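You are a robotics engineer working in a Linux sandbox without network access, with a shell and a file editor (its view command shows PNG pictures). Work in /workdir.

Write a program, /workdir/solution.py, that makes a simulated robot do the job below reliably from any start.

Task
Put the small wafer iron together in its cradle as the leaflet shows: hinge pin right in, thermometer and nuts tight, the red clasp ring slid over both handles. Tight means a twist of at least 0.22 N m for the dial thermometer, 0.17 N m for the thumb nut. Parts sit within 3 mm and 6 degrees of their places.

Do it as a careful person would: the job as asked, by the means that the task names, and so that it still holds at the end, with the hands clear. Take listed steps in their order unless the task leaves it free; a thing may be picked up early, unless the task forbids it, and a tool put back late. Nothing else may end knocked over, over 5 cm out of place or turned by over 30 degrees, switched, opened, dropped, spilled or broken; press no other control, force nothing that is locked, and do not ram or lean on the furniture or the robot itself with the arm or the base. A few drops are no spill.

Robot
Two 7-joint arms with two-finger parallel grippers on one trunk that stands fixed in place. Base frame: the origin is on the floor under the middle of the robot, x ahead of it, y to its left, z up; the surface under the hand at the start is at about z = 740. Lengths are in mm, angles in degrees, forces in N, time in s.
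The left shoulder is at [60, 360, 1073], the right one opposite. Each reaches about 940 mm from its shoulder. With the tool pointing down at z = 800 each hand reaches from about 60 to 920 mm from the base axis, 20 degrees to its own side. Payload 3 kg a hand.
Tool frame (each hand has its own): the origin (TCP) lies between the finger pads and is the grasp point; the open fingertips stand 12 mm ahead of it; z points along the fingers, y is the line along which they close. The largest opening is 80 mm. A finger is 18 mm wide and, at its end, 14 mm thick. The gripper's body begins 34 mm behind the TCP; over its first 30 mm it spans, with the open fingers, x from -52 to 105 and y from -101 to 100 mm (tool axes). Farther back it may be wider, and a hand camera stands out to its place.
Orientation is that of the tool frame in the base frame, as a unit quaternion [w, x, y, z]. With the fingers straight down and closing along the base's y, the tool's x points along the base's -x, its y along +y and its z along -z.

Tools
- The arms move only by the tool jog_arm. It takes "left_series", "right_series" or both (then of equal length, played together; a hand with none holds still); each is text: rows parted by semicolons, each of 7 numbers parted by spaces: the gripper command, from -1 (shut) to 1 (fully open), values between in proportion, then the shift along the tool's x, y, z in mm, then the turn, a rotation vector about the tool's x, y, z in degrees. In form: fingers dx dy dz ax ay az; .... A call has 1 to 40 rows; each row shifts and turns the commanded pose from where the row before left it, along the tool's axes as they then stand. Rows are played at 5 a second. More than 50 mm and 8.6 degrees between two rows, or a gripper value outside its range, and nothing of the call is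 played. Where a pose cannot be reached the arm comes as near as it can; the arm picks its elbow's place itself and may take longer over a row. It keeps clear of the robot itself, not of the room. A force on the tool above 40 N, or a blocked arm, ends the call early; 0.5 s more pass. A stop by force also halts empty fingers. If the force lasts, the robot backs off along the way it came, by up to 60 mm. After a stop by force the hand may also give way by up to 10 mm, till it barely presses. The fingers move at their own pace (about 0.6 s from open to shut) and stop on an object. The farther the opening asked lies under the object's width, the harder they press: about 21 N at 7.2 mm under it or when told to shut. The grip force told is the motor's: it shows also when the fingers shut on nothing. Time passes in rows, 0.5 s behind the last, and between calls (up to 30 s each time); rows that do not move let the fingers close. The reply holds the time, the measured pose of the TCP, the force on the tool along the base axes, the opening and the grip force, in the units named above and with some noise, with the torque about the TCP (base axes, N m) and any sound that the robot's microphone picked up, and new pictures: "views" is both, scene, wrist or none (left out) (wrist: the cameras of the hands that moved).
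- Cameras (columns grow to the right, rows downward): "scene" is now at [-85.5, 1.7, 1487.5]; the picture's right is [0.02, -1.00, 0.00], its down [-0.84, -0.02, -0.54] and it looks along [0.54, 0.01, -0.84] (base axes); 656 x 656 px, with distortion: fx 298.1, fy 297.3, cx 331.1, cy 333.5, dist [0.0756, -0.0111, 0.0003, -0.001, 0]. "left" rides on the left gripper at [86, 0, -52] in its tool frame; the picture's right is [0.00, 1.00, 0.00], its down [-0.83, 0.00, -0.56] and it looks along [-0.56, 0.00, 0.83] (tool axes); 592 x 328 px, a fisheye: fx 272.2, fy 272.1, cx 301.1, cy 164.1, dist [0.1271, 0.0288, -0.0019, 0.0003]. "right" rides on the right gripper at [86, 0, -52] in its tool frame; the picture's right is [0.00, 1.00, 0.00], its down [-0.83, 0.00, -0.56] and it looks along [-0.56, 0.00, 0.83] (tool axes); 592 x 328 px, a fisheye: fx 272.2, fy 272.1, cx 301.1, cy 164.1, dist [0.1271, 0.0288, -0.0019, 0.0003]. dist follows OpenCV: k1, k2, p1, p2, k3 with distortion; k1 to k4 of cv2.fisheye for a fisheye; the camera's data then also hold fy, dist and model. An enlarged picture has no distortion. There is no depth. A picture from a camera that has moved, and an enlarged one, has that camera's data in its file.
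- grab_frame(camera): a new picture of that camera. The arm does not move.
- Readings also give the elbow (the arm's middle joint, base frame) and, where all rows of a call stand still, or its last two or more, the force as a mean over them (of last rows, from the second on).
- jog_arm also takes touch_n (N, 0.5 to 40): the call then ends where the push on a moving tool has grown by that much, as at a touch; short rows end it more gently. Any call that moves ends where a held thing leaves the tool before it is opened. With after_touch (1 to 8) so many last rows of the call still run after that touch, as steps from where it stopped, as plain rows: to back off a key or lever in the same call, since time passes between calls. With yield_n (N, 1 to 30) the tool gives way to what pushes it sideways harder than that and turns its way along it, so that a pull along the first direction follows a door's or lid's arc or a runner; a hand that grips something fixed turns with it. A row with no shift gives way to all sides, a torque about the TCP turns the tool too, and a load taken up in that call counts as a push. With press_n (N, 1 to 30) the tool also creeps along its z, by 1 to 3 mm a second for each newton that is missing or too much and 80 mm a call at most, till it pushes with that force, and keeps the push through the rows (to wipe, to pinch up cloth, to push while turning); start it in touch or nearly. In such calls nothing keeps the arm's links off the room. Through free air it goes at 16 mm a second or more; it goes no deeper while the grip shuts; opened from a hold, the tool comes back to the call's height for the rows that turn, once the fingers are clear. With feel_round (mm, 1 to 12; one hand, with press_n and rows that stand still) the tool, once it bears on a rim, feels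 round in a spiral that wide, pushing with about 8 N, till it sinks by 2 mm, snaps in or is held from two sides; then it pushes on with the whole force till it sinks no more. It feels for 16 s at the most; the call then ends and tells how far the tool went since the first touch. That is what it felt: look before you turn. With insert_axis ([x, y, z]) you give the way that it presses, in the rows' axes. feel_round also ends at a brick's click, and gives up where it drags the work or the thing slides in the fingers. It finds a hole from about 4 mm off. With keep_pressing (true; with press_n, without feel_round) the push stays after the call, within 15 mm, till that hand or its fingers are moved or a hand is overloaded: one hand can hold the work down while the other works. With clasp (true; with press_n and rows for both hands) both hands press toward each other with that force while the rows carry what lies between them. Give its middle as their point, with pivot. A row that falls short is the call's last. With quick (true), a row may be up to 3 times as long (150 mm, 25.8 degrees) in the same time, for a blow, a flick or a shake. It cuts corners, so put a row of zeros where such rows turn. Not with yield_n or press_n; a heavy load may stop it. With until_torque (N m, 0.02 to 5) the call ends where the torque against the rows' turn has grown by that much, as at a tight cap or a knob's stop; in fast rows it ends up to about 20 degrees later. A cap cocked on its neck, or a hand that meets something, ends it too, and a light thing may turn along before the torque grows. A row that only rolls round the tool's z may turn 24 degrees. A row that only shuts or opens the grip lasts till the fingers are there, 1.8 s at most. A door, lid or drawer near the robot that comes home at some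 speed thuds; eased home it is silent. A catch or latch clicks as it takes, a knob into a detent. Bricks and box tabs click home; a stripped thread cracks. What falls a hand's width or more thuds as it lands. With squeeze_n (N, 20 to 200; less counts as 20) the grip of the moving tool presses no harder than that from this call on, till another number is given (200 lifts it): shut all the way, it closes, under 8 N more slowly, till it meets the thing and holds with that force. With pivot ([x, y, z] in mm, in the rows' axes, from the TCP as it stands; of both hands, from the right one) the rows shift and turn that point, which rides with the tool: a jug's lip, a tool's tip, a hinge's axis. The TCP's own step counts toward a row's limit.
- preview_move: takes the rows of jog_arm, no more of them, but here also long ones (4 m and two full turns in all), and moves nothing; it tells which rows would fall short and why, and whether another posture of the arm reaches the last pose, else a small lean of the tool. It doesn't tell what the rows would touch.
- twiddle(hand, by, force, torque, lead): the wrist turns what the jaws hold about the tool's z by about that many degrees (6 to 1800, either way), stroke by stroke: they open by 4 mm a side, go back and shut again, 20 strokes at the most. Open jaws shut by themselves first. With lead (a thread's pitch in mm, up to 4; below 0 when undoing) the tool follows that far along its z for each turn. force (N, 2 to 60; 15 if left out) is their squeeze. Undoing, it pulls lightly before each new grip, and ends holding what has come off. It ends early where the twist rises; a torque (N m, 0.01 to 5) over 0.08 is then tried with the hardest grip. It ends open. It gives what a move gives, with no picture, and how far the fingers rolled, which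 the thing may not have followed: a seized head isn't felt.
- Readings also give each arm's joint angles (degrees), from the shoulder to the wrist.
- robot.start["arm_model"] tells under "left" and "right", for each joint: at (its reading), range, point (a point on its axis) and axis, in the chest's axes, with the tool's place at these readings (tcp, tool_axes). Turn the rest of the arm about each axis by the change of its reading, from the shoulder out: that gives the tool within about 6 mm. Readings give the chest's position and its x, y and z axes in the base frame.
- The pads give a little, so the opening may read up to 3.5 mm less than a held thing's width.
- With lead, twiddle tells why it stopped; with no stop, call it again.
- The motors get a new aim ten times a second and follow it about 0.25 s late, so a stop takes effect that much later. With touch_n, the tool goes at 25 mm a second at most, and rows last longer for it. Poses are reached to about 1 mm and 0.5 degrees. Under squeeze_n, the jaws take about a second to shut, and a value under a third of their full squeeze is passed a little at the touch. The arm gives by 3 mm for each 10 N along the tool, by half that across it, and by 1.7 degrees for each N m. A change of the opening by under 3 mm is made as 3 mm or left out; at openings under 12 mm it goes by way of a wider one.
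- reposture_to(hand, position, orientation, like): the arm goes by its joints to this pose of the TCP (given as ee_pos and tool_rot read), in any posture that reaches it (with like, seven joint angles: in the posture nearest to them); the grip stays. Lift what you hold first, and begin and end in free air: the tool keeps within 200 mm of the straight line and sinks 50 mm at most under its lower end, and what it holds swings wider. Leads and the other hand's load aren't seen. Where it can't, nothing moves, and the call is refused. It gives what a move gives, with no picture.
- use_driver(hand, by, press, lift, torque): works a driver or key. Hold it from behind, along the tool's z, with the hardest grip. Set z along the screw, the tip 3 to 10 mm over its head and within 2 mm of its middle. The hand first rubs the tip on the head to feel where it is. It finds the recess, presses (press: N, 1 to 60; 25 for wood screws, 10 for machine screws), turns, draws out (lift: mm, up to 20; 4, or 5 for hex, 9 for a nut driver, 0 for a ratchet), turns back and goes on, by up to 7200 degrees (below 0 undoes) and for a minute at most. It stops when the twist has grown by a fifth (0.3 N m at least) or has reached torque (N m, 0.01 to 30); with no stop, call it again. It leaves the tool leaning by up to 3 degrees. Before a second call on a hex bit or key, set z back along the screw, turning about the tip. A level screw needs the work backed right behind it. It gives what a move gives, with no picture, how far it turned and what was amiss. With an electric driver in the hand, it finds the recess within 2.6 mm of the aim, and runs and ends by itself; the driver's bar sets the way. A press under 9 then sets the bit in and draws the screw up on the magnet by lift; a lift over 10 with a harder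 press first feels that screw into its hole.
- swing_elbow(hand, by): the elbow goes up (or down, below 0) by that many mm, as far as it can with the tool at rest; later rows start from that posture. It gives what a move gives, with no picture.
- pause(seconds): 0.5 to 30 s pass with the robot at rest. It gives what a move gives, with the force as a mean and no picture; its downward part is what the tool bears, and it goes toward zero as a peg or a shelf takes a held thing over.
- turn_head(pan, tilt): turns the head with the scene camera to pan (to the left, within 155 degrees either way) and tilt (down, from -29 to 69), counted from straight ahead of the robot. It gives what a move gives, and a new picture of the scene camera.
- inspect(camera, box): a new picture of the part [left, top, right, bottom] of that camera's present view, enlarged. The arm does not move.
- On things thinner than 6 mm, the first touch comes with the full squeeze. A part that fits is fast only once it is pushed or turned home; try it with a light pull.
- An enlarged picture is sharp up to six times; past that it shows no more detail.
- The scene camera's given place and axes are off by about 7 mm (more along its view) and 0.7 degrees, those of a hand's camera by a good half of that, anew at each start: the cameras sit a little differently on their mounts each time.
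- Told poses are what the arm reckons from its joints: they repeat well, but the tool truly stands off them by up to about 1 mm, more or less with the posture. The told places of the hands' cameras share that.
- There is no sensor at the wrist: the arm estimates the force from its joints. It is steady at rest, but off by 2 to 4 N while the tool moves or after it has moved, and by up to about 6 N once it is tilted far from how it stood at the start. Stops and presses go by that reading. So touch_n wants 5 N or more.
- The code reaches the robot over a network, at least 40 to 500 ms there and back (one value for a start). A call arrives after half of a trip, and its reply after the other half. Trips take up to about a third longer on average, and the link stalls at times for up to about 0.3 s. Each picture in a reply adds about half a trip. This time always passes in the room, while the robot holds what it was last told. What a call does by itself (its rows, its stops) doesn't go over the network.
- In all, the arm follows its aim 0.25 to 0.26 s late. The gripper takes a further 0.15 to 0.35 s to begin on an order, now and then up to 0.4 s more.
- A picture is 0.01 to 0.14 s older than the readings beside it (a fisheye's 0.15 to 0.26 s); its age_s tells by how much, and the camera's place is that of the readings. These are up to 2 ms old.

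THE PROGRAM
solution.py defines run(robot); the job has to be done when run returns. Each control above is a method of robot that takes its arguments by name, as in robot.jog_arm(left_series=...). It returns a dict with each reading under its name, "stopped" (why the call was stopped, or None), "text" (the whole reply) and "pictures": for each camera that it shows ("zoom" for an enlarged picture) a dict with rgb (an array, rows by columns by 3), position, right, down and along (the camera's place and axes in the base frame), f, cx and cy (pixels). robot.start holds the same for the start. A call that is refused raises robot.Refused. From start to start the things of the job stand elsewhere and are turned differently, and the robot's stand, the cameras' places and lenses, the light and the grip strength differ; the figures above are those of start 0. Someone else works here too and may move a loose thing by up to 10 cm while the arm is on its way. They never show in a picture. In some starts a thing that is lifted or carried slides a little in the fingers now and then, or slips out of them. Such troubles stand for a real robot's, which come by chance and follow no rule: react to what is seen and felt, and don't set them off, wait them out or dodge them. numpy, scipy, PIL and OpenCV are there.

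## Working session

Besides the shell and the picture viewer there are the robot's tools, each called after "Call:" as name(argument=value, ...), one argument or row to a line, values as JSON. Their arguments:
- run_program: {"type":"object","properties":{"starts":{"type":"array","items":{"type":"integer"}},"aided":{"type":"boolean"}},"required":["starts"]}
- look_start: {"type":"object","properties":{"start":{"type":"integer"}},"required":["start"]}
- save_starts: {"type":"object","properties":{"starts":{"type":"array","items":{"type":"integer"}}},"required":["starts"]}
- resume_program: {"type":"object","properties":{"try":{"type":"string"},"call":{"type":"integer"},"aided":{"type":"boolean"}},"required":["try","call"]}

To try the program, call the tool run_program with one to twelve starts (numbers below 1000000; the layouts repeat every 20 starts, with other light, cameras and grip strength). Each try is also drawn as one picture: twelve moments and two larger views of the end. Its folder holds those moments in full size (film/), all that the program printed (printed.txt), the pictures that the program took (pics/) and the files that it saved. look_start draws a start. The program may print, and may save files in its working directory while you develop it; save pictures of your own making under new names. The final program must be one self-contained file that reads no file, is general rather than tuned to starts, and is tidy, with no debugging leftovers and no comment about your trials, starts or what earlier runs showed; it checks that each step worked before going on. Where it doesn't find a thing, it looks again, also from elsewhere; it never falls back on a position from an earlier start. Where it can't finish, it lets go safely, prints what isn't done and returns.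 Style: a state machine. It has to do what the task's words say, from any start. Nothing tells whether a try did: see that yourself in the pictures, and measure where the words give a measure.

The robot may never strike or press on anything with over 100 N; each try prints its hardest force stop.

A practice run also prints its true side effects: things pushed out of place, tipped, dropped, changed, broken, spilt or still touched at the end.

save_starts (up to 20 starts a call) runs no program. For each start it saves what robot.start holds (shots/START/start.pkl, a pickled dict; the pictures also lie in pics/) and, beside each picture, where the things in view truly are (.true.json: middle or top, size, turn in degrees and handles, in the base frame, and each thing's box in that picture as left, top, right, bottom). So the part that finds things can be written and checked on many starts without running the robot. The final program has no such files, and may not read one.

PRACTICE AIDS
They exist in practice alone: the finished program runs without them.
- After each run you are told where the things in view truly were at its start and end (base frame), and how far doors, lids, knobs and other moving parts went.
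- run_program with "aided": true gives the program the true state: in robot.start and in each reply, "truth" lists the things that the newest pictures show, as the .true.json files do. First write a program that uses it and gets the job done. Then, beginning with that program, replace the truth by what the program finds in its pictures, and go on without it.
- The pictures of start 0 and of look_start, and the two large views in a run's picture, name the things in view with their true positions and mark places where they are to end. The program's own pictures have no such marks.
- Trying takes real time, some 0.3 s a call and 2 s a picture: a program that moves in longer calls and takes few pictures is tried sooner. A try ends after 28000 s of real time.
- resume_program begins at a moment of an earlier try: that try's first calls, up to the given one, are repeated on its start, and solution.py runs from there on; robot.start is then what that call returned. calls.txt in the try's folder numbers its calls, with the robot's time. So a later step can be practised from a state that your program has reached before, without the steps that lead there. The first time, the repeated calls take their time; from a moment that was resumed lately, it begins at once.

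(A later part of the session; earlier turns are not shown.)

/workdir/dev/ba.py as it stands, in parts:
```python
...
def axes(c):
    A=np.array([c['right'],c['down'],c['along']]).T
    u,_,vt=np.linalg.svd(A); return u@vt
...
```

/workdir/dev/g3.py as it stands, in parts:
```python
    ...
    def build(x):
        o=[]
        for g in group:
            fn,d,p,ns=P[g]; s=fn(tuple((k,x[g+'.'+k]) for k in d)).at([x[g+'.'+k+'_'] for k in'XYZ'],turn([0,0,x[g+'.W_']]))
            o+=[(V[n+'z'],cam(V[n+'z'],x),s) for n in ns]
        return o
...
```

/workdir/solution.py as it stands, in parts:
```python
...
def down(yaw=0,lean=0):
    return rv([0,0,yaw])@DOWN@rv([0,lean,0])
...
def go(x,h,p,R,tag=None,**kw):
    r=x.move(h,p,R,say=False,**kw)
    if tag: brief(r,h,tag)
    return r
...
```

```bash
mkdir -p /workdir/src && cd /workdir/src && cat > 10_geometry.py <<'E'
import itertools

import cv2
import numpy as np
from scipy.spatial.transform import Rotation

TABLE = 740.0
UP = np.array([0.0, 0.0, 1.0])
inv = np.linalg.inv
norm = np.linalg.norm


# ---------------------------------------------------------------- geometry

def unit(v):
    v = np.asarray(v, float)
    return v / np.maximum(norm(v, axis=-1, keepdims=True), 1e-12)


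def pose(shift=(0, 0, 0), turn=(0, 0, 0)):
    """A 4 x 4 pose from a shift and a rotation vector in degrees."""
    T = np.eye(4)
    T[:3, :3] = Rotation.from_rotvec(np.radians(turn)).as_matrix()
    T[:3, 3] = shift
    return T


def frame(origin, x, z):
    """The pose at origin whose z axis is z and whose x axis lies nearest to x."""
    T = pose(origin)
    z = unit(z)
    y = unit(np.cross(z, x))
    T[:3, :3] = np.column_stack([np.cross(y, z), y, z])
    return T


def apply(T, points):
    return np.asarray(points, float) @ T[:3, :3].T + T[:3, 3]


def placed(T, origin):
    """T's orientation at another origin."""
    T = T.copy()
    T[:3, 3] = origin
    return T


def shifted(T, shift):
    return placed(T, T[:3, 3] + shift)


def raised(T, by):
    return shifted(T, by * UP)


def nudged(T, twist):
    """T shifted and turned about its own origin, both along the parent's axes."""
    return placed(pose(turn=twist[3:]) @ T, T[:3, 3] + twist[:3])


def rotation_of(T):
    return np.degrees(Rotation.from_matrix(T[:3, :3]).as_rotvec())


def angle_between(a, b):
    return np.degrees(np.arccos(np.clip(unit(a) @ unit(b), -1, 1)))


def bearing(v):
    return np.degrees(np.arctan2(v[1], v[0]))


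def heading(degrees):
    return np.array([np.cos(np.radians(degrees)), np.sin(np.radians(degrees)), 0.0])


def wrap(degrees):
    return (degrees + 180) % 360 - 180


def hand_pose(origin, yaw=0.0, lean=0.0):
    """Fingers down. At yaw 0 the camera is on the robot's side; a positive lean lifts it."""
    return pose(origin, (0, 0, yaw)) @ pose(turn=(0, 180 + lean, 0))


def yaw_and_swing(T):
    """Splits a tool's orientation into a yaw and the tilt that follows it."""
    x, y, z, w = Rotation.from_matrix(T[:3, :3] @ np.diag([-1, 1, -1])).as_quat()
    yaw = 2 * np.degrees(np.arctan2(z, w))
    return wrap(yaw), rotation_of(inv(hand_pose((0, 0, 0), yaw)) @ T)
E
cat > 20_shapes.py <<'E'


# ---------------------------------------------------------------- shapes

class Shape:
    """Points along a thing's edges, each with its tangent and the normals of the two faces that
    meet there, and the convex solids (as half spaces) that the thing is made of."""

    def __init__(self, points, tangents, faces, creases, solids=()):
        self.points, self.tangents, self.faces, self.creases = points, tangents, faces, creases
        self.solids = list(solids)

    def __add__(self, other):
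        return Shape(np.concatenate([self.points, other.points]),
                     np.concatenate([self.tangents, other.tangents]),
                     np.concatenate([self.faces, other.faces]),
                     np.concatenate([self.creases, other.creases]), self.solids + other.solids)

    def at(self, T):
        R, shift = T[:3, :3], T[:3, 3]
        return Shape(apply(T, self.points), self.tangents @ R.T, self.faces @ R.T, self.creases,
                     [(n @ R.T, d + n @ R.T @ shift) for n, d in self.solids])

    def unseen(self):
        """The same solids, which hide what is behind them, with no edges of their own."""
        return Shape(self.points[:0], self.tangents[:0], self.faces[:0], self.creases[:0], self.solids)

    def hides(self, points, eye):
        hidden = np.zeros(len(points), bool)
        for normals, offsets in self.solids:
            outside = points @ normals.T - offsets + 0.15
            rate = (eye - points) @ normals.T
            crossing = -outside / np.where(abs(rate) < 1e-9, 1e-9, rate)
            hidden |= (np.where(rate <= -1e-9, crossing, 0).max(1, initial=0)
                       < np.where(rate > -1e-9, crossing, 1).min(1, initial=1))
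        return hidden

    def visible(self, eye):
        """Indices of the edge points that show as an outline or a crease from eye."""
        facing = np.einsum('nkj,nj->nk', self.faces, eye - self.points) > 0
        index = np.flatnonzero((facing[:, 0] != facing[:, 1]) | (facing.all(1) & self.creases))
        return index[~self.hides(self.points[index], eye)]


def loft(rings, pitch, creases=()):
    """A convex solid through level rings of corners, sampled about every pitch mm."""
    V = np.array(rings, float)
    W = np.roll(V, -1, 1)
    side = unit(np.cross(W[:-1] - V[:-1] + W[1:] - V[1:], V[1:] - V[:-1]))
    cap = np.broadcast_to(UP, V[:1].shape)
    layers = np.concatenate([-cap, side, cap])
    edges = []
    for k, i in np.ndindex(V.shape[:2]):
        edges.append((V[k, i], W[k, i], layers[k, i], layers[k + 1, i], k in creases))
        if k + 1 < len(V):
            edges.append((V[k, i], V[k + 1, i], side[k, i - 1], side[k, i], False))
    samples = []
    for a, b, first, second, crease in edges:
        count = max(1, round(norm(b - a) / pitch))
        samples += [(a + (b - a) * (j + 0.5) / count, unit(b - a), (first, second), crease)
                    for j in range(count)]
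    normals = np.concatenate([side.reshape(-1, 3), [-UP, UP]])
    offsets = np.r_[(side * V[:-1]).sum(2).ravel(), -V[0, 0, 2], V[-1, 0, 2]]
    return Shape(*map(np.array, zip(*samples)), [(normals, offsets)])


def circle(radius, z, count):
    a = np.arange(count) * 2 * np.pi / count
    return np.column_stack([radius * np.cos(a), radius * np.sin(a), np.full(count, z)])


def lathe(profile, pitch, creases=()):
    """A turned solid from (radius, z) pairs."""
    count = int(np.clip(2 * np.pi * max(r for r, _ in profile) / pitch, 16, 96))
    swell = 1 / np.cos(np.pi / count)
    return loft([circle(r * swell, z, count) for r, z in profile], pitch, creases)


def prism(outline, z0, z1, pitch, creases=()):
    return loft([[(x, y, z) for x, y in outline] for z in (z0, z1)], pitch, creases)


def box(x0, x1, y0, y1, z0, z1, pitch=3.0, creases=()):
    return prism([(x0, y0), (x1, y0), (x1, y1), (x0, y1)], z0, z1, pitch, creases)


def rounded(x0, x1, half, r):
    corners = [(x1 - r, r - half), (x1 - r, half - r), (x0 + r, half - r), (x0 + r, r - half)]
    return [corner + r * heading(90 * (k - 1) + a)[:2]
            for k, corner in enumerate(corners) for a in (0, 30, 60, 90)]


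def rim(radius, z, facing=1, count=24):
    """A circle that shows on a face, such as the mouth of a hole."""
    points = circle(radius, z, count)
    return Shape(points, unit(np.cross(UP, points)), np.tile(facing * UP, (count, 2, 1)),
                 np.ones(count, bool))
E
cat > 30_models.py <<'E'


# The iron's frame: origin under the middle of the lower half, x along the handles, z up.
HINGE = np.array([-94.0, 0.0, 20.4])


def tongue(half, z0, z1):
    return prism([(230, -half), (259, -half), (265.7, -5.2), (265.7, 5.2), (259, half), (230, half)],
                 z0, z1, 2.5)


def lower_shape():
    shape = lathe([(71.6, 2.5), (71.6, 12.6)], 4.5, creases=[1]) + rim(66.8, 12.6, count=48)
    shape += box(-104.3, -66, -21.8, 21.8, 0, 7, 2.5) + box(66, 120, -11, 11, 6, 9.5)
    shape += tongue(7.4, 3.1, 11.2)
    lug = lathe([(7.9, 14), (8.9, 15), (8.9, 20.8), (7.9, 21.8)], 2)
    for side in (-90, 90):
        shape += lug.at(pose(HINGE, (side, 0, 0)))
    sleeve = [[(x, y, z) for x, y in rounded(119.5 + i, 234.5 - i, 14 - i, 3.2 - i)]
              for i, z in [(2.5, 0), (0.7, 0.7), (0, 2.5), (0, 10.2), (0.7, 12), (2.5, 12.7)]]
    return shape + loft(sleeve, 4)


def cradle_shape():
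    shape = box(-82, 80, -82, 82, -24, 0) + box(80, 203, -29, 29, -24, 0)
    for a in (45, 135, 225, 315):
        shape += box(72, 83, -15, 15, 0, 9).at(pose(turn=(0, 0, a)))
    return shape + box(163, 193, 14.5, 26, 0, 8) + box(163, 193, -26, -14.5, 0, 8)


CRADLE = cradle_shape()
LOWER = lower_shape() + CRADLE.unseen()
E
cat > 40_views.py <<'E'


# ---------------------------------------------------------------- pictures

class View:
    """An enlarged picture and the pose of the camera that took it."""

    def __init__(self, picture, camera, tool=None, scale=1.0):
        self.rgb = picture['rgb']
        self.f = picture['f'] * scale
        self.centre = np.array([picture['cx'], picture['cy']])
        self.camera, self.tool = camera, tool
        self.eye = camera[:3, 3]
        logs = np.log(cv2.GaussianBlur(self.rgb.astype(np.float32), (0, 0), 0.8) + 30)
        red, green, blue = cv2.split(logs)
        self.tones = cv2.merge([(red + green + blue) / 3, 1.5 * (red - blue), 1.5 * (red - green)])

    def pixels(self, points, to_camera):
        q = apply(to_camera, points)
        return q[..., :2] / np.maximum(q[..., 2:], 1.0) * self.f + self.centre

    def project(self, points):
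        return self.pixels(points, inv(self.camera))

    def inside(self, pixels, margin=4):
        return ((pixels > margin) & (pixels < len(self.rgb) - 1 - margin)).all(-1)

    def on_level(self, pixel, z):
        ray = self.camera[:3, :3] @ np.r_[(pixel - self.centre) / self.f, 1]
        return self.eye + ray * (z - self.eye[2]) / ray[2]

    def outline(self, shape, to_camera):
        """The shape's visible edge points: indices, pixels, unit normals and pixels per mm."""
        index = shape.visible(inv(to_camera)[:3, 3])
        index = index[self.inside(self.pixels(shape.points[index], to_camera))]
        points = shape.points[index]
        pixels = self.pixels(points, to_camera)
        along = unit(self.pixels(points + 0.1 * shape.tangents[index], to_camera) - pixels)
        return index, pixels, along[:, ::-1] * [1, -1], self.f / apply(to_camera, points)[:, 2]

    def edges_near(self, pixels, normals, reach):
        """Offset to the likeliest edge along each normal within reach pixels, and its clarity."""
        steps = np.arange(-int(reach) - 2, int(reach) + 2.1, 0.5)
        profile = 0
        for aside in (-2, 0, 2):
            xy = (pixels + aside * normals[:, ::-1] * [1, -1])[:, None] + normals[:, None] * steps[:, None]
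            profile = profile + cv2.remap(self.tones, xy.astype(np.float32), None, cv2.INTER_LINEAR,
                                          borderMode=cv2.BORDER_REPLICATE) / 3
        slope = norm(profile[:, 4:] - profile[:, :-4], axis=2)
        before, here, after = slope[:, :-2], slope[:, 1:-1], slope[:, 2:]
        steps = steps[3:-3]
        merit = (here >= before) * (here > after) * np.sqrt(here) * np.exp(-1.4 * (steps / reach) ** 2)
        best = np.arange(len(pixels)), merit.argmax(1)
        a, b, c = before[best], here[best], after[best]
        offset = steps[best[1]] + 0.25 * np.clip((a - c) / np.minimum(a - 2 * b + c, -1e-9), -2, 2)
        return offset, np.clip((b - 0.025) / 0.08, 0, 1) * (merit[best] > 0)


def adjust(shape, views, to_camera, spread, reaches):
    """Finds the parameters, each expected within its spread of zero, with which
    to_camera(parameters, view) lays the shape on the edges in the views.
    Gives them with the share of the shape's outline that then lies on an edge."""
    spread = np.maximum(spread, 1e-4)
    x = np.zeros(len(spread))
    for reach in reaches:
        gaps, weights, slopes, blur = [], [], [], []
        for view in views:
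            index, pixels, normals, scale = view.outline(shape, to_camera(x, view))
            if len(index) == 0:
                continue
            offset, clarity = view.edges_near(pixels, normals, max(3, reach * np.median(scale)))
            moved = [view.pixels(shape.points[index], to_camera(x + step, view)) - pixels
                     for step in 0.01 * np.eye(len(x))]
            slopes.append(np.einsum('knj,nj->nk', moved, normals) * 100 / scale[:, None])
            gaps.append(offset / scale)
            weights.append(clarity)
            blur.append(np.maximum(0.3, 1 / scale))
        if not gaps:
            return x, 0.0
        gaps, weights, slopes, blur = map(np.concatenate, (gaps, weights, slopes, blur))
        step = np.zeros(len(x))
        for _ in range(6):
            miss = gaps - slopes @ step
            trust = weights / (1 + (miss / np.maximum(0.3 * reach, 0.5 * blur)) ** 2) / (2 * blur) ** 2
            step = np.linalg.solve(slopes.T @ (slopes * trust[:, None]) + np.diag(spread ** -2),
                                   slopes.T @ (trust * gaps) - x / spread ** 2)
        x += step
    return x, float(np.mean(weights / (1 + ((gaps - slopes @ step) / blur) ** 4)))


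def refine(shape, views, guess, spread, reaches=(3, 2, 1.2, 0.7, 0.5)):
    """The pose near guess that fits the views, and how well it does."""
    twist, match = adjust(shape, views, lambda x, view: inv(view.camera) @ nudged(guess, x), spread, reaches)
    return nudged(guess, twist), match
E
cat > 50_arm.py <<'E'


# ---------------------------------------------------------------- arms and cameras

class Trouble(Exception):
    """The step in hand did not work out; the state machine decides what follows."""


MOUNT = frame((86.4, 0, -52.1), (0, 1, 0), (-0.5622, 0, 0.827))


def camera_pose(picture):
    return frame(picture['position'], picture['right'], picture['along'])


def enlarge(robot, name, lens, camera, point, span):
    """An enlarged picture about span mm wide around point."""
    x, y, depth = apply(inv(camera), point)
    ends = np.array([[x - span / 2, y], [x + span / 2, y]]) / max(depth, 20)
    radius = norm(ends, axis=1, keepdims=True) + 1e-9
    bent = np.arctan(radius) if lens.get('model') == 'fisheye' else radius
    k1, k2 = lens.get('dist', (0, 0))[:2]
    ends *= bent * (1 + k1 * bent ** 2 + k2 * bent ** 4) / radius
    (left, v0), (right, v1) = ends * lens['f'] + [lens['cx'], lens['cy']]
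    rows, columns = lens['rgb'].shape[:2]
    left = int(np.clip(left, 0, columns - 40))
    right = int(np.clip(right, left + 40, columns))
    middle = int(np.clip((v0 + v1) / 2, 8, rows - 8))
    return robot.inspect(camera=name, box=[left, middle - 8, right, middle + 8])['pictures']['zoom']


class Arm:
    """One arm with its gripper and camera. It keeps track of the commanded pose, from which rows count."""

    def __init__(self, robot, side):
        self.robot, self.side = robot, side
        self.sign = 1 if side == 'left' else -1
        self.shoulder = np.array([60.0, 360.0 * self.sign, 1073.0])
        self.lens = robot.start['pictures'][side]
        self.mount, self.focus = MOUNT, 1.0
        self.read(robot.start)
        self.aim, self.opening = self.tcp, self.width

    def read(self, reply):
        w, x, y, z = reply[self.side + '_tool_rot']
        self.tcp = pose(reply[self.side + '_ee_pos'], Rotation.from_quat([x, y, z, w]).as_rotvec(degrees=True))
        self.force = np.array(reply[self.side + '_wrist_force'])
        self.torque = np.array(reply[self.side + '_wrist_torque'])
        self.width = reply[self.side + '_width']
        return reply

    def twist_at(self, T):
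        """The yaw of T counted from the middle of the wrist's range, and that middle."""
        middle = bearing(T[:3, 3] - self.shoulder) - 45 * self.sign
        return wrap(yaw_and_swing(T)[0] - middle), middle

    def stretch(self, T):
        """How far the wrist has to be from the shoulder for the tool to stand at T."""
        flange = apply(T, (0, 0, -207)) - self.shoulder
        along = flange @ T[:3, 2]
        return np.hypot(norm(flange - along * T[:3, 2]) - 88, along)

    def reaches(self, T):
        return 260 < self.stretch(T) < 700 and abs(self.twist_at(T)[0]) < 148

    def way(self, start, goal, step, turn):
        """Poses from start to goal that keep the wrist within its range."""
        yaws = [sum(self.twist_at(T)) for T in (start, goal)]
        swings = [yaw_and_swing(T)[1] for T in (start, goal)]
        shift = goal[:3, 3] - start[:3, 3]
        degrees = np.hypot(yaws[1] - yaws[0], norm(swings[1] - swings[0])) * 1.1
        count = int(np.ceil(max(norm(shift) / step, degrees / turn, 1)))
        return [hand_pose(start[:3, 3] + s * shift, yaws[0] + s * (yaws[1] - yaws[0]))
                @ pose(turn=swings[0] + s * (swings[1] - swings[0]))
                for s in np.arange(1, count + 1) / count]

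    def play(self, poses, **options):
        """Runs through the poses. Gives why that was stopped, or None."""
        for first in range(0, len(poses), 40):
            part = poses[first:first + 40]
            steps = [inv(a) @ b for a, b in zip([self.aim] + part, part)]
            rows = '; '.join(' '.join(f'{v:.4f}' for v in (self.opening / 40 - 1, *S[:3, 3], *rotation_of(S)))
                             for S in steps)
            reply = self.read(self.robot.jog_arm(**{self.side + '_series': rows}, **options))
            astray = norm(self.tcp[:3, 3] - part[-1][:3, 3]) > 6
            self.aim = self.tcp if reply['stopped'] or astray or 'press_n' in options else part[-1]
            if reply['stopped']:
                return reply['stopped']
        return None

    def move(self, *goals, step=40.0, turn=8.0):
        """Moves through free air by way of the goals and settles at the last."""
        poses = []
        for start, goal in zip((self.aim,) + goals, goals):
            poses += self.way(start, goal, step, turn)
        stopped = self.play(poses + poses[-1:])
        if stopped or norm(self.tcp[:3, 3] - goals[-1][:3, 3]) > 6:
            raise Trouble(f'the {self.side} arm did not get through: {stopped or "out of reach"}')

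    def feel(self, goal, force, step=1.5):
        """Creeps toward goal until a touch. Gives how many mm were left to go."""
        self.play(self.way(self.aim, goal, step, 2.0), touch_n=force)
        return norm(self.tcp[:3, 3] - goal[:3, 3])

    def set_opening(self, width):
        self.opening = float(np.clip(width, 0, 80))
        self.play([self.aim])

    def look(self, point, span):
        picture = enlarge(self.robot, self.side, self.lens, self.tcp @ self.mount, point, span)
        tool = placed(camera_pose(picture) @ inv(MOUNT), self.tcp[:3, 3])
        return View(picture, tool @ self.mount, tool, self.focus)


def viewpoint(point, distance, yaw=0.0, slant=30.0, lean=0.0):
    """The tool pose from which the hand camera sees point at a distance, slant degrees off the tool's axis."""
    sight = MOUNT[:3, 3] + distance * np.array([-np.sin(np.radians(slant)), 0, np.cos(np.radians(slant))])
    return hand_pose(point, yaw, lean) @ pose(-sight)
E
cd ../dev && cat > build.sh <<'E'
#!/bin/bash
# usage: build.sh [extra files appended]
cd /workdir; cat src/*.py > solution.py; for f in "$@"; do echo >> solution.py; cat dev/$f >> solution.py; done
cat src/*.py > dev/sol.py
python3 -c "import ast;ast.parse(open('/workdir/solution.py').read())"
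E
chmod +x build.sh; cat > d1.py <<'E'
import pickle
def run(robot):
    L,R=Arm(robot,'left'),Arm(robot,'right'); D={}; truth={}
    def keep(n,v): D[n]=dict(rgb=v.rgb,f=v.f,cx=v.centre[0],cy=v.centre[1],camera=v.camera,tool=v.tool)
    def note(r):
        for t in r.get('truth',[]):
            if 'size' in t: truth[(t['name'],tuple(t['centre']))]=t
    note(robot.start)
    for a in (L,R): a.move(hand_pose((380,560*a.sign,1050)))
    r=robot.turn_head(pan=0,tilt=48); note(r); lens=r['pictures']['scene']; cam=camera_pose(lens)
    def scene(n,p,s):
        z=enlarge(robot,'scene',lens,cam,p,s); keep(n,View(z,camera_pose(z)))
    scene('wide',(620,0,780),1300)
    get=lambda n:[t for (m,c),t in truth.items() if m==n]
    X,Y,_=get('small iron lower half')[0]['centre']; Y+=81
    scene('sr',(X-70,Y-290,745),640); scene('sl',(X-70,Y+170,745),640)
    I=pose((X,Y,764),(0,0,-90))
    for a in (L,R):
        s=a.side[0]; base=15*-a.sign
        for i,(p,d,yaw,sl,span) in enumerate([((70,0,10),300,base,25,460),((0,0,10),220,base+65,30,260),((0,0,10),220,base-65,30,260),
                                              ((-75,0,10) if a is L else (235,0,10),150,0,46,110),((0,0,10),190,base,14,190)]):
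            P=apply(I,p); T=viewpoint(P,d,yaw,sl)
            if not a.reaches(T): print('far',s,i,round(a.stretch(T))); continue
            a.move(raised(a.aim,max(0,900-a.aim[2,3])),raised(T,max(0,900-T[2,3])),T); keep(f'c{s}{i}',a.look(P,span))
        names=['upper baking plate','heat cover'] if a is L else ['hinge pin','dial thermometer','heat spacer','handle grip','thumb nut','clasp ring']
        for n in names:
            for j,t in enumerate(get(n)):
                P=np.array(t['centre'],float); big=n=='upper baking plate'
                d=330 if big else 200
                for sl in (32,40,46):
                    T=viewpoint(P,d,0,sl)
                    if a.reaches(T): break
                else: print('far',n); continue
                a.move(raised(a.aim,max(0,900-a.aim[2,3])),raised(T,max(0,900-T[2,3])),T); keep(f'{n}{j}',a.look(P,480 if big else 200))
                if n in('heat spacer','thumb nut','clasp ring','hinge pin','dial thermometer'): keep(f'{n}{j}z',a.look(P,90))
        a.move(raised(a.aim,max(0,900-a.aim[2,3])),hand_pose((380,560*a.sign,1050)))
    D['truth']=truth
    pickle.dump(D,open('data.pkl','wb'))
E
./build.sh d1.py
```

```text
(no output)
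```

Call:
run_program(
  starts=[22,26,28,31,35,34],
  aided=true,
)

```text
start 22: the program ran to its end; ended at 85 s after 52 calls; force stops 0; side effects: none; picture: runs/008_start22/film.png
truly, at the start (base frame, mm): upper baking plate middle [402.0, 94.0, 766.0], turned -93.0 degrees; hinge pin middle [412.0, -226.0, 756.0], turned -88.0 degrees; heat cover middle [599.0, 321.0, 751.0], turned 147.0 degrees; handle grip middle [574.0, -353.0, 747.0], turned -82.0 degrees; clasp ring middle [431.0, -516.0, 754.0], turned 176.0 degrees; heat spacer middle [437.0, -149.0, 745.0], turned -87.0 degrees; heat spacer middle [339.0, -385.0, 749.0], turned -157.0 degrees; dial thermometer middle [689.0, -359.0, 752.0], turned 32.0 degrees; thumb nut middle [455.0, -267.0, 754.0], turned -12.0 degrees; thumb nut middle [518.0, -489.0, 746.0], turned 9.0 degrees; iron parts board middle [417.0, -291.0, 746.0], turned -88.0 degrees; small iron lower half middle [592.0, -55.0, 779.0], turned -90.0 degrees; leaflet middle [851.0, 46.0, 873.0], turned -82.0 degrees; pan support middle [622.0, 527.0, 775.0], turned -90.0 degrees; pan support middle [582.0, 527.0, 775.0], turned -90.0 degrees; pan support middle [662.0, 527.0, 775.0], turned -90.0 degrees
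truly, at the end (base frame, mm): upper baking plate middle [402.0, 94.0, 766.0], turned -93.0 degrees; hinge pin middle [412.0, -226.0, 756.0], turned -88.0 degrees; heat cover middle [599.0, 321.0, 751.0], turned 147.0 degrees; handle grip middle [574.0, -353.0, 747.0], turned -82.0 degrees; clasp ring middle [431.0, -516.0, 754.0], turned 176.0 degrees; heat spacer middle [437.0, -149.0, 745.0], turned -87.0 degrees; heat spacer middle [339.0, -385.0, 749.0], turned -157.0 degrees; dial thermometer middle [689.0, -359.0, 752.0], turned 32.0 degrees; thumb nut middle [455.0, -267.0, 754.0], turned -12.0 degrees; thumb nut middle [518.0, -489.0, 746.0], turned 9.0 degrees; gas knob middle [371.0, 585.0, 768.0], turned -90.0 degrees; burner cup middle [467.0, 555.0, 766.0], turned -90.0 degrees; knob rest middle [377.0, 585.0, 746.0], turned -90.0 degrees; burner cap middle [412.0, 485.0, 748.0], turned -90.0 degrees; pan support middle [542.0, 527.0, 775.0], turned -90.0 degrees; pan support middle [582.0, 527.0, 775.0], turned -90.0 degrees
truly, parts that move: take-home box lid flap turns from 90 (shut) to 0 (open) degrees: 0 at the start, 0 to 0 on the way, 0 at the end; take-home box left lid wing turns from 90 (shut) to 0 (open) degrees: 0 at the start, 0 to 0 on the way, 0 at the end; take-home box lid turns from 90 (shut) to 0 (open) degrees: 0 at the start, 0 to 0 on the way, 0 at the end; take-home box right lid wing turns from 90 (shut) to 0 (open) degrees: 0 at the start, 0 to 0 on the way, 0 at the end
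far heat spacer

start 26: the program ran to its end; ended at 73 s after 47 calls; force stops 0; side effects: none; picture: runs/008_start26/film.png
truly, at the start (base frame, mm): upper baking plate middle [550.0, 193.0, 766.0], turned -91.0 degrees; hinge pin middle [550.0, -89.0, 756.0], turned -87.0 degrees; heat cover middle [777.0, 365.0, 751.0], turned 88.0 degrees; handle grip middle [908.0, -318.0, 747.0], turned 31.0 degrees; clasp ring middle [698.0, -252.0, 754.0], turned -142.0 degrees; heat spacer middle [665.0, -185.0, 745.0], turned 122.0 degrees; heat spacer middle [586.0, -322.0, 745.0], turned -111.0 degrees; dial thermometer middle [801.0, -189.0, 752.0], turned -107.0 degrees; thumb nut middle [611.0, -153.0, 754.0], turned 41.0 degrees; thumb nut middle [606.0, -261.0, 752.0], turned 77.0 degrees; small iron lower half middle [742.0, 45.0, 779.0], turned -90.0 degrees; iron parts board middle [556.0, -154.0, 746.0], turned -87.0 degrees; take-home box lid flap middle [652.0, -572.0, 741.0], turned to 0.0 degrees (shut 90.0, open 0.0)
truly, at the end (base frame, mm): upper baking plate middle [550.0, 193.0, 766.0], turned -91.0 degrees; hinge pin middle [550.0, -89.0, 756.0], turned -87.0 degrees; heat cover middle [777.0, 365.0, 751.0], turned 88.0 degrees; handle grip middle [908.0, -318.0, 747.0], turned 31.0 degrees; clasp ring middle [698.0, -252.0, 754.0], turned -142.0 degrees; heat spacer middle [665.0, -185.0, 745.0], turned 122.0 degrees; heat spacer middle [586.0, -322.0, 745.0], turned -111.0 degrees; dial thermometer middle [801.0, -189.0, 752.0], turned -107.0 degrees; thumb nut middle [611.0, -153.0, 754.0], turned 41.0 degrees; thumb nut middle [606.0, -261.0, 752.0], turned 77.0 degrees; gas knob middle [521.0, 685.0,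 768.0], turned -90.0 degrees; burner cap middle [562.0, 585.0, 748.0], turned -90.0 degrees; knob rest middle [527.0, 685.0, 746.0], turned -90.0 degrees; take-home box left lid wing middle [549.0, -667.0, 741.0], turned to 0.0 degrees (shut 90.0, open 0.0); burner cup middle [617.0, 655.0, 766.0], turned -90.0 degrees; take-home box left back ear middle [539.0, -774.0, 741.0], turned to 0.0 degrees (shut 90.0, open 0.0)
truly, parts that move: take-home box lid flap turns from 90 (shut) to 0 (open) degrees: 0 at the start, 0 to 0 on the way, 0 at the end; take-home box left lid wing turns from 90 (shut) to 0 (open) degrees: 0 at the start, 0 to 0 on the way, 0 at the end; take-home box left back ear turns from 90 (shut) to 0 (open) degrees: 0 at the start, 0 to 0 on the way, 0 at the end; take-home box lid turns from 90 (shut) to 0 (open) degrees: 0 at the start, 0 to 0 on the way, 0 at the end
far r 1 734
far r 2 749
far r 4 788
far handle grip

start 28: the program ran to its end; ended at 85 s after 47 calls; force stops 0; side effects: none; picture: runs/008_start28/film.png
truly, at the start (base frame, mm): upper baking plate middle [350.0, 230.0, 766.0], turned -87.0 degrees; hinge pin middle [360.0, -44.0, 756.0], turned -92.0 degrees; heat cover middle [579.0, 509.0, 751.0], turned -90.0 degrees; handle grip middle [562.0, -69.0, 747.0], turned -14.0 degrees; clasp ring middle [385.0, -332.0, 754.0], turned -178.0 degrees; heat spacer middle [477.0, 29.0, 745.0], turned -25.0 degrees; heat spacer middle [467.0, -135.0, 745.0], turned -115.0 degrees; dial thermometer middle [486.0, -240.0, 752.0], turned 91.0 degrees; thumb nut middle [368.0, -172.0, 754.0], turned 86.0 degrees; thumb nut middle [476.0, -327.0, 746.0], turned -106.0 degrees; small iron lower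 half middle [542.0, 95.0, 779.0], turned -90.0 degrees; iron parts board middle [362.0, -109.0, 746.0], turned -92.0 degrees; leaflet middle [747.0, 140.0, 873.0], turned -93.0 degrees
truly, at the end (base frame, mm): upper baking plate middle [350.0, 230.0, 766.0], turned -87.0 degrees; hinge pin middle [360.0, -44.0, 756.0], turned -92.0 degrees; heat cover middle [579.0, 509.0, 751.0], turned -90.0 degrees; handle grip middle [562.0, -69.0, 747.0], turned -14.0 degrees; clasp ring middle [385.0, -332.0, 754.0], turned -178.0 degrees; heat spacer middle [477.0, 29.0, 745.0], turned -25.0 degrees; heat spacer middle [467.0, -135.0, 745.0], turned -115.0 degrees; dial thermometer middle [486.0, -240.0, 752.0], turned 91.0 degrees; thumb nut middle [368.0, -172.0, 754.0], turned 86.0 degrees; thumb nut middle [476.0, -327.0, 746.0], turned -106.0 degrees; burner cap middle [362.0, 635.0, 748.0], turned -90.0 degrees; take-home box left lid wing middle [349.0, -617.0, 741.0], turned to 0.0 degrees (shut 90.0, open 0.0); pan support middle [492.0, 677.0, 775.0], turned -90.0 degrees; burner cup middle [417.0, 705.0, 766.0], turned -90.0 degrees; take-home box lid flap middle [452.0, -522.0, 741.0], turned to 0.0 degrees (shut 90.0, open 0.0); take-home box lid middle [452.0, -620.0, 741.0], turned to 0.0 degrees (shut 90.0, open 0.0)
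truly, parts that move: take-home box left lid wing turns from 90 (shut) to 0 (open) degrees: 0 at the start, 0 to 0 on the way, 0 at the end; take-home box lid flap turns from 90 (shut) to 0 (open) degrees: 0 at the start, 0 to 0 on the way, 0 at the end; take-home box lid turns from 90 (shut) to 0 (open) degrees: 0 at the start, 0 to 0 on the way, 0 at the end; take-home box left back ear turns from 90 (shut) to 0 (open) degrees: 0 at the start, 0 to 0 on the way, 0 at the end
far upper baking plate
far thumb nut
far clasp ring

start 31: the program ran to its end; ended at 71 s after 49 calls; force stops 0; side effects: none; picture: runs/008_start31/film.png
truly, at the start (base frame, mm): upper baking plate middle [524.0, -24.0, 766.0], turned 100.0 degrees; hinge pin middle [561.0, -317.0, 756.0], turned -92.0 degrees; heat cover middle [851.0, 227.0, 751.0], turned 51.0 degrees; handle grip middle [693.0, -384.0, 747.0], turned 93.0 degrees; clasp ring middle [458.0, -428.0, 747.0], turned 167.0 degrees; heat spacer middle [805.0, -155.0, 745.0], turned 174.0 degrees; heat spacer middle [792.0, -237.0, 745.0], turned 108.0 degrees; dial thermometer middle [765.0, -408.0, 752.0], turned 151.0 degrees; thumb nut middle [606.0, -420.0, 754.0], turned 35.0 degrees; thumb nut middle [556.0, -491.0, 752.0], turned 94.0 degrees; small iron lower half middle [742.0, -105.0, 779.0], turned -90.0 degrees; iron parts board middle [562.0, -382.0, 746.0], turned -92.0 degrees; burner cap middle [562.0, 435.0, 748.0], turned -90.0 degrees; pan support middle [692.0, 477.0, 775.0], turned -90.0 degrees; pan support middle [732.0, 477.0, 775.0], turned -90.0 degrees
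truly, at the end (base frame, mm): upper baking plate middle [524.0, -24.0, 766.0], turned 100.0 degrees; hinge pin middle [561.0, -317.0, 756.0], turned -92.0 degrees; heat cover middle [851.0, 227.0, 751.0], turned 51.0 degrees; handle grip middle [693.0, -384.0, 747.0], turned 93.0 degrees; clasp ring middle [458.0, -428.0, 747.0], turned 167.0 degrees; heat spacer middle [805.0, -155.0, 745.0], turned 174.0 degrees; heat spacer middle [792.0, -237.0, 745.0], turned 108.0 degrees; dial thermometer middle [765.0, -408.0, 752.0], turned 151.0 degrees; thumb nut middle [606.0, -420.0, 754.0], turned 35.0 degrees; thumb nut middle [556.0, -491.0, 752.0], turned 94.0 degrees; gas knob middle [521.0, 535.0, 768.0], turned -90.0 degrees; knob rest middle [527.0, 535.0, 746.0], turned -90.0 degrees; burner cup middle [617.0, 505.0, 766.0], turned -90.0 degrees; burner cap middle [562.0, 435.0, 748.0], turned -90.0 degrees; iron parts board middle [562.0, -382.0, 746.0], turned -92.0 degrees; pan support middle [692.0, 477.0, 775.0], turned -90.0 degrees
truly, parts that move: take-home box left lid wing turns from 90 (shut) to 0 (open) degrees: 0 at the start, 0 to 0 on the way, 0 at the end; take-home box lid flap turns from 90 (shut) to 0 (open) degrees: 0 at the start, 0 to 0 on the way, 0 at the end
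far l 0 705
far l 4 735
far r 4 713

start 35: the program ran to its end; ended at 75 s after 52 calls; force stops 0; side effects: none; picture: runs/008_start35/film.png
truly, at the start (base frame, mm): upper baking plate middle [417.0, 190.0, 766.0], turned -105.0 degrees; hinge pin middle [462.0, -186.0, 756.0], turned -88.0 degrees; heat cover middle [699.0, 252.0, 751.0], turned -68.0 degrees; handle grip middle [609.0, -381.0, 747.0], turned -97.0 degrees; clasp ring middle [414.0, -432.0, 754.0], turned 19.0 degrees; heat spacer middle [798.0, -386.0, 745.0], turned 1.0 degrees; heat spacer middle [536.0, -274.0, 753.0], turned 158.0 degrees; dial thermometer middle [712.0, -331.0, 752.0], turned 79.0 degrees; thumb nut middle [497.0, -254.0, 754.0], turned -88.0 degrees; thumb nut middle [525.0, -362.0, 750.0], turned 158.0 degrees; iron parts board middle [467.0, -251.0, 746.0], turned -88.0 degrees; small iron lower half middle [642.0, -55.0, 779.0], turned -90.0 degrees
truly, at the end (base frame, mm): upper baking plate middle [417.0, 190.0, 766.0], turned -105.0 degrees; hinge pin middle [462.0, -186.0, 756.0], turned -88.0 degrees; heat cover middle [699.0, 252.0, 751.0], turned -68.0 degrees; handle grip middle [609.0, -381.0, 747.0], turned -97.0 degrees; clasp ring middle [414.0, -432.0, 754.0], turned 19.0 degrees; heat spacer middle [798.0, -386.0, 745.0], turned 1.0 degrees; heat spacer middle [536.0, -274.0, 753.0], turned 158.0 degrees; dial thermometer middle [712.0, -331.0, 752.0], turned 79.0 degrees; thumb nut middle [497.0, -254.0, 754.0], turned -88.0 degrees; thumb nut middle [525.0, -362.0, 750.0], turned 158.0 degrees; gas knob middle [421.0, 585.0, 768.0], turned -90.0 degrees; knob rest middle [427.0, 585.0, 746.0], turned -90.0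 degrees; burner cup middle [517.0, 555.0, 766.0], turned -90.0 degrees; burner cap middle [462.0, 485.0, 748.0], turned -90.0 degrees; pan support middle [592.0, 527.0, 775.0], turned -90.0 degrees; take-home box lid flap middle [552.0, -672.0, 741.0], turned to 0.0 degrees (shut 90.0, open 0.0)
truly, parts that move: take-home box lid flap turns from 90 (shut) to 0 (open) degrees: 0 at the start, 0 to 0 on the way, 0 at the end; take-home box left lid wing turns from 90 (shut) to 0 (open) degrees: 0 at the start, 0 to 0 on the way, 0 at the end; take-home box lid turns from 90 (shut) to 0 (open) degrees: 0 at the start, 0 to 0 on the way, 0 at the end
far clasp ring

start 34: the program ran to its end; ended at 82 s after 52 calls; force stops 0; side effects: none; picture: runs/008_start34/film.png
truly, at the start (base frame, mm): upper baking plate middle [413.0, 116.0, 766.0], turned 93.0 degrees; hinge pin middle [449.0, -315.0, 756.0], turned -89.0 degrees; heat cover middle [651.0, 149.0, 751.0], turned 147.0 degrees; handle grip middle [705.0, -429.0, 747.0], turned -11.0 degrees; clasp ring middle [384.0, -462.0, 762.0], turned -75.0 degrees; heat spacer middle [539.0, -160.0, 745.0], turned 102.0 degrees; heat spacer middle [528.0, -457.0, 753.0], turned -46.0 degrees; dial thermometer middle [637.0, -345.0, 752.0], turned 111.0 degrees; thumb nut middle [493.0, -368.0, 754.0], turned -76.0 degrees; thumb nut middle [473.0, -473.0, 754.0], turned -111.0 degrees; iron parts board middle [453.0, -380.0, 746.0], turned -89.0 degrees; small iron lower half middle [642.0, -105.0, 779.0], turned -90.0 degrees; leaflet middle [915.0, -112.0, 873.0], turned -85.0 degrees
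truly, at the end (base frame, mm): upper baking plate middle [413.0, 116.0, 766.0], turned 93.0 degrees; hinge pin middle [449.0, -315.0, 756.0], turned -89.0 degrees; heat cover middle [651.0, 149.0, 751.0], turned 147.0 degrees; handle grip middle [705.0, -429.0, 747.0], turned -11.0 degrees; clasp ring middle [384.0, -462.0, 762.0], turned -75.0 degrees; heat spacer middle [539.0, -160.0, 745.0], turned 102.0 degrees; heat spacer middle [528.0, -457.0, 753.0], turned -46.0 degrees; dial thermometer middle [637.0, -345.0, 752.0], turned 111.0 degrees; thumb nut middle [493.0, -368.0, 754.0], turned -76.0 degrees; thumb nut middle [473.0, -473.0, 754.0], turned -111.0 degrees; gas knob middle [421.0, 535.0, 768.0], turned -90.0 degrees; knob rest middle [427.0, 535.0, 746.0], turned -90.0 degrees; burner cup middle [517.0, 505.0, 766.0], turned -90.0 degrees; burner cap middle [462.0, 435.0, 748.0], turned -90.0 degrees; pan support middle [592.0, 477.0, 775.0], turned -90.0 degrees; iron parts board middle [453.0, -380.0, 746.0], turned -89.0 degrees
truly, parts that move: take-home box lid flap turns from 90 (shut) to 0 (open) degrees: 0 at the start, 0 to 0 on the way, 0 at the end; take-home box left lid wing turns from 90 (shut) to 0 (open) degrees: 0 at the start, 0 to 0 on the way, 0 at the end; take-home box lid turns from 90 (shut) to 0 (open) degrees: 0 at the start, 0 to 0 on the way, 0 at the end
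far clasp ring
```

```bash
ls /workdir/runs; df -h /workdir | tail -1; du -sh /workdir/runs/*
```

```text
002_start0
003_start0
004_start0
005_start0
006_start0
007_start16
008_start22
008_start26
008_start28
008_start31
008_start34
008_start35
/dev/vda        252G  1.9G   80G   3% /
13M	/workdir/runs/002_start0
28M	/workdir/runs/003_start0
67M	/workdir/runs/004_start0
15M	/workdir/runs/005_start0
26M	/workdir/runs/006_start0
9.3M	/workdir/runs/007_start16
46M	/workdir/runs/008_start22
42M	/workdir/runs/008_start26
44M	/workdir/runs/008_start28
45M	/workdir/runs/008_start31
47M	/workdir/runs/008_start34
45M	/workdir/runs/008_start35
```

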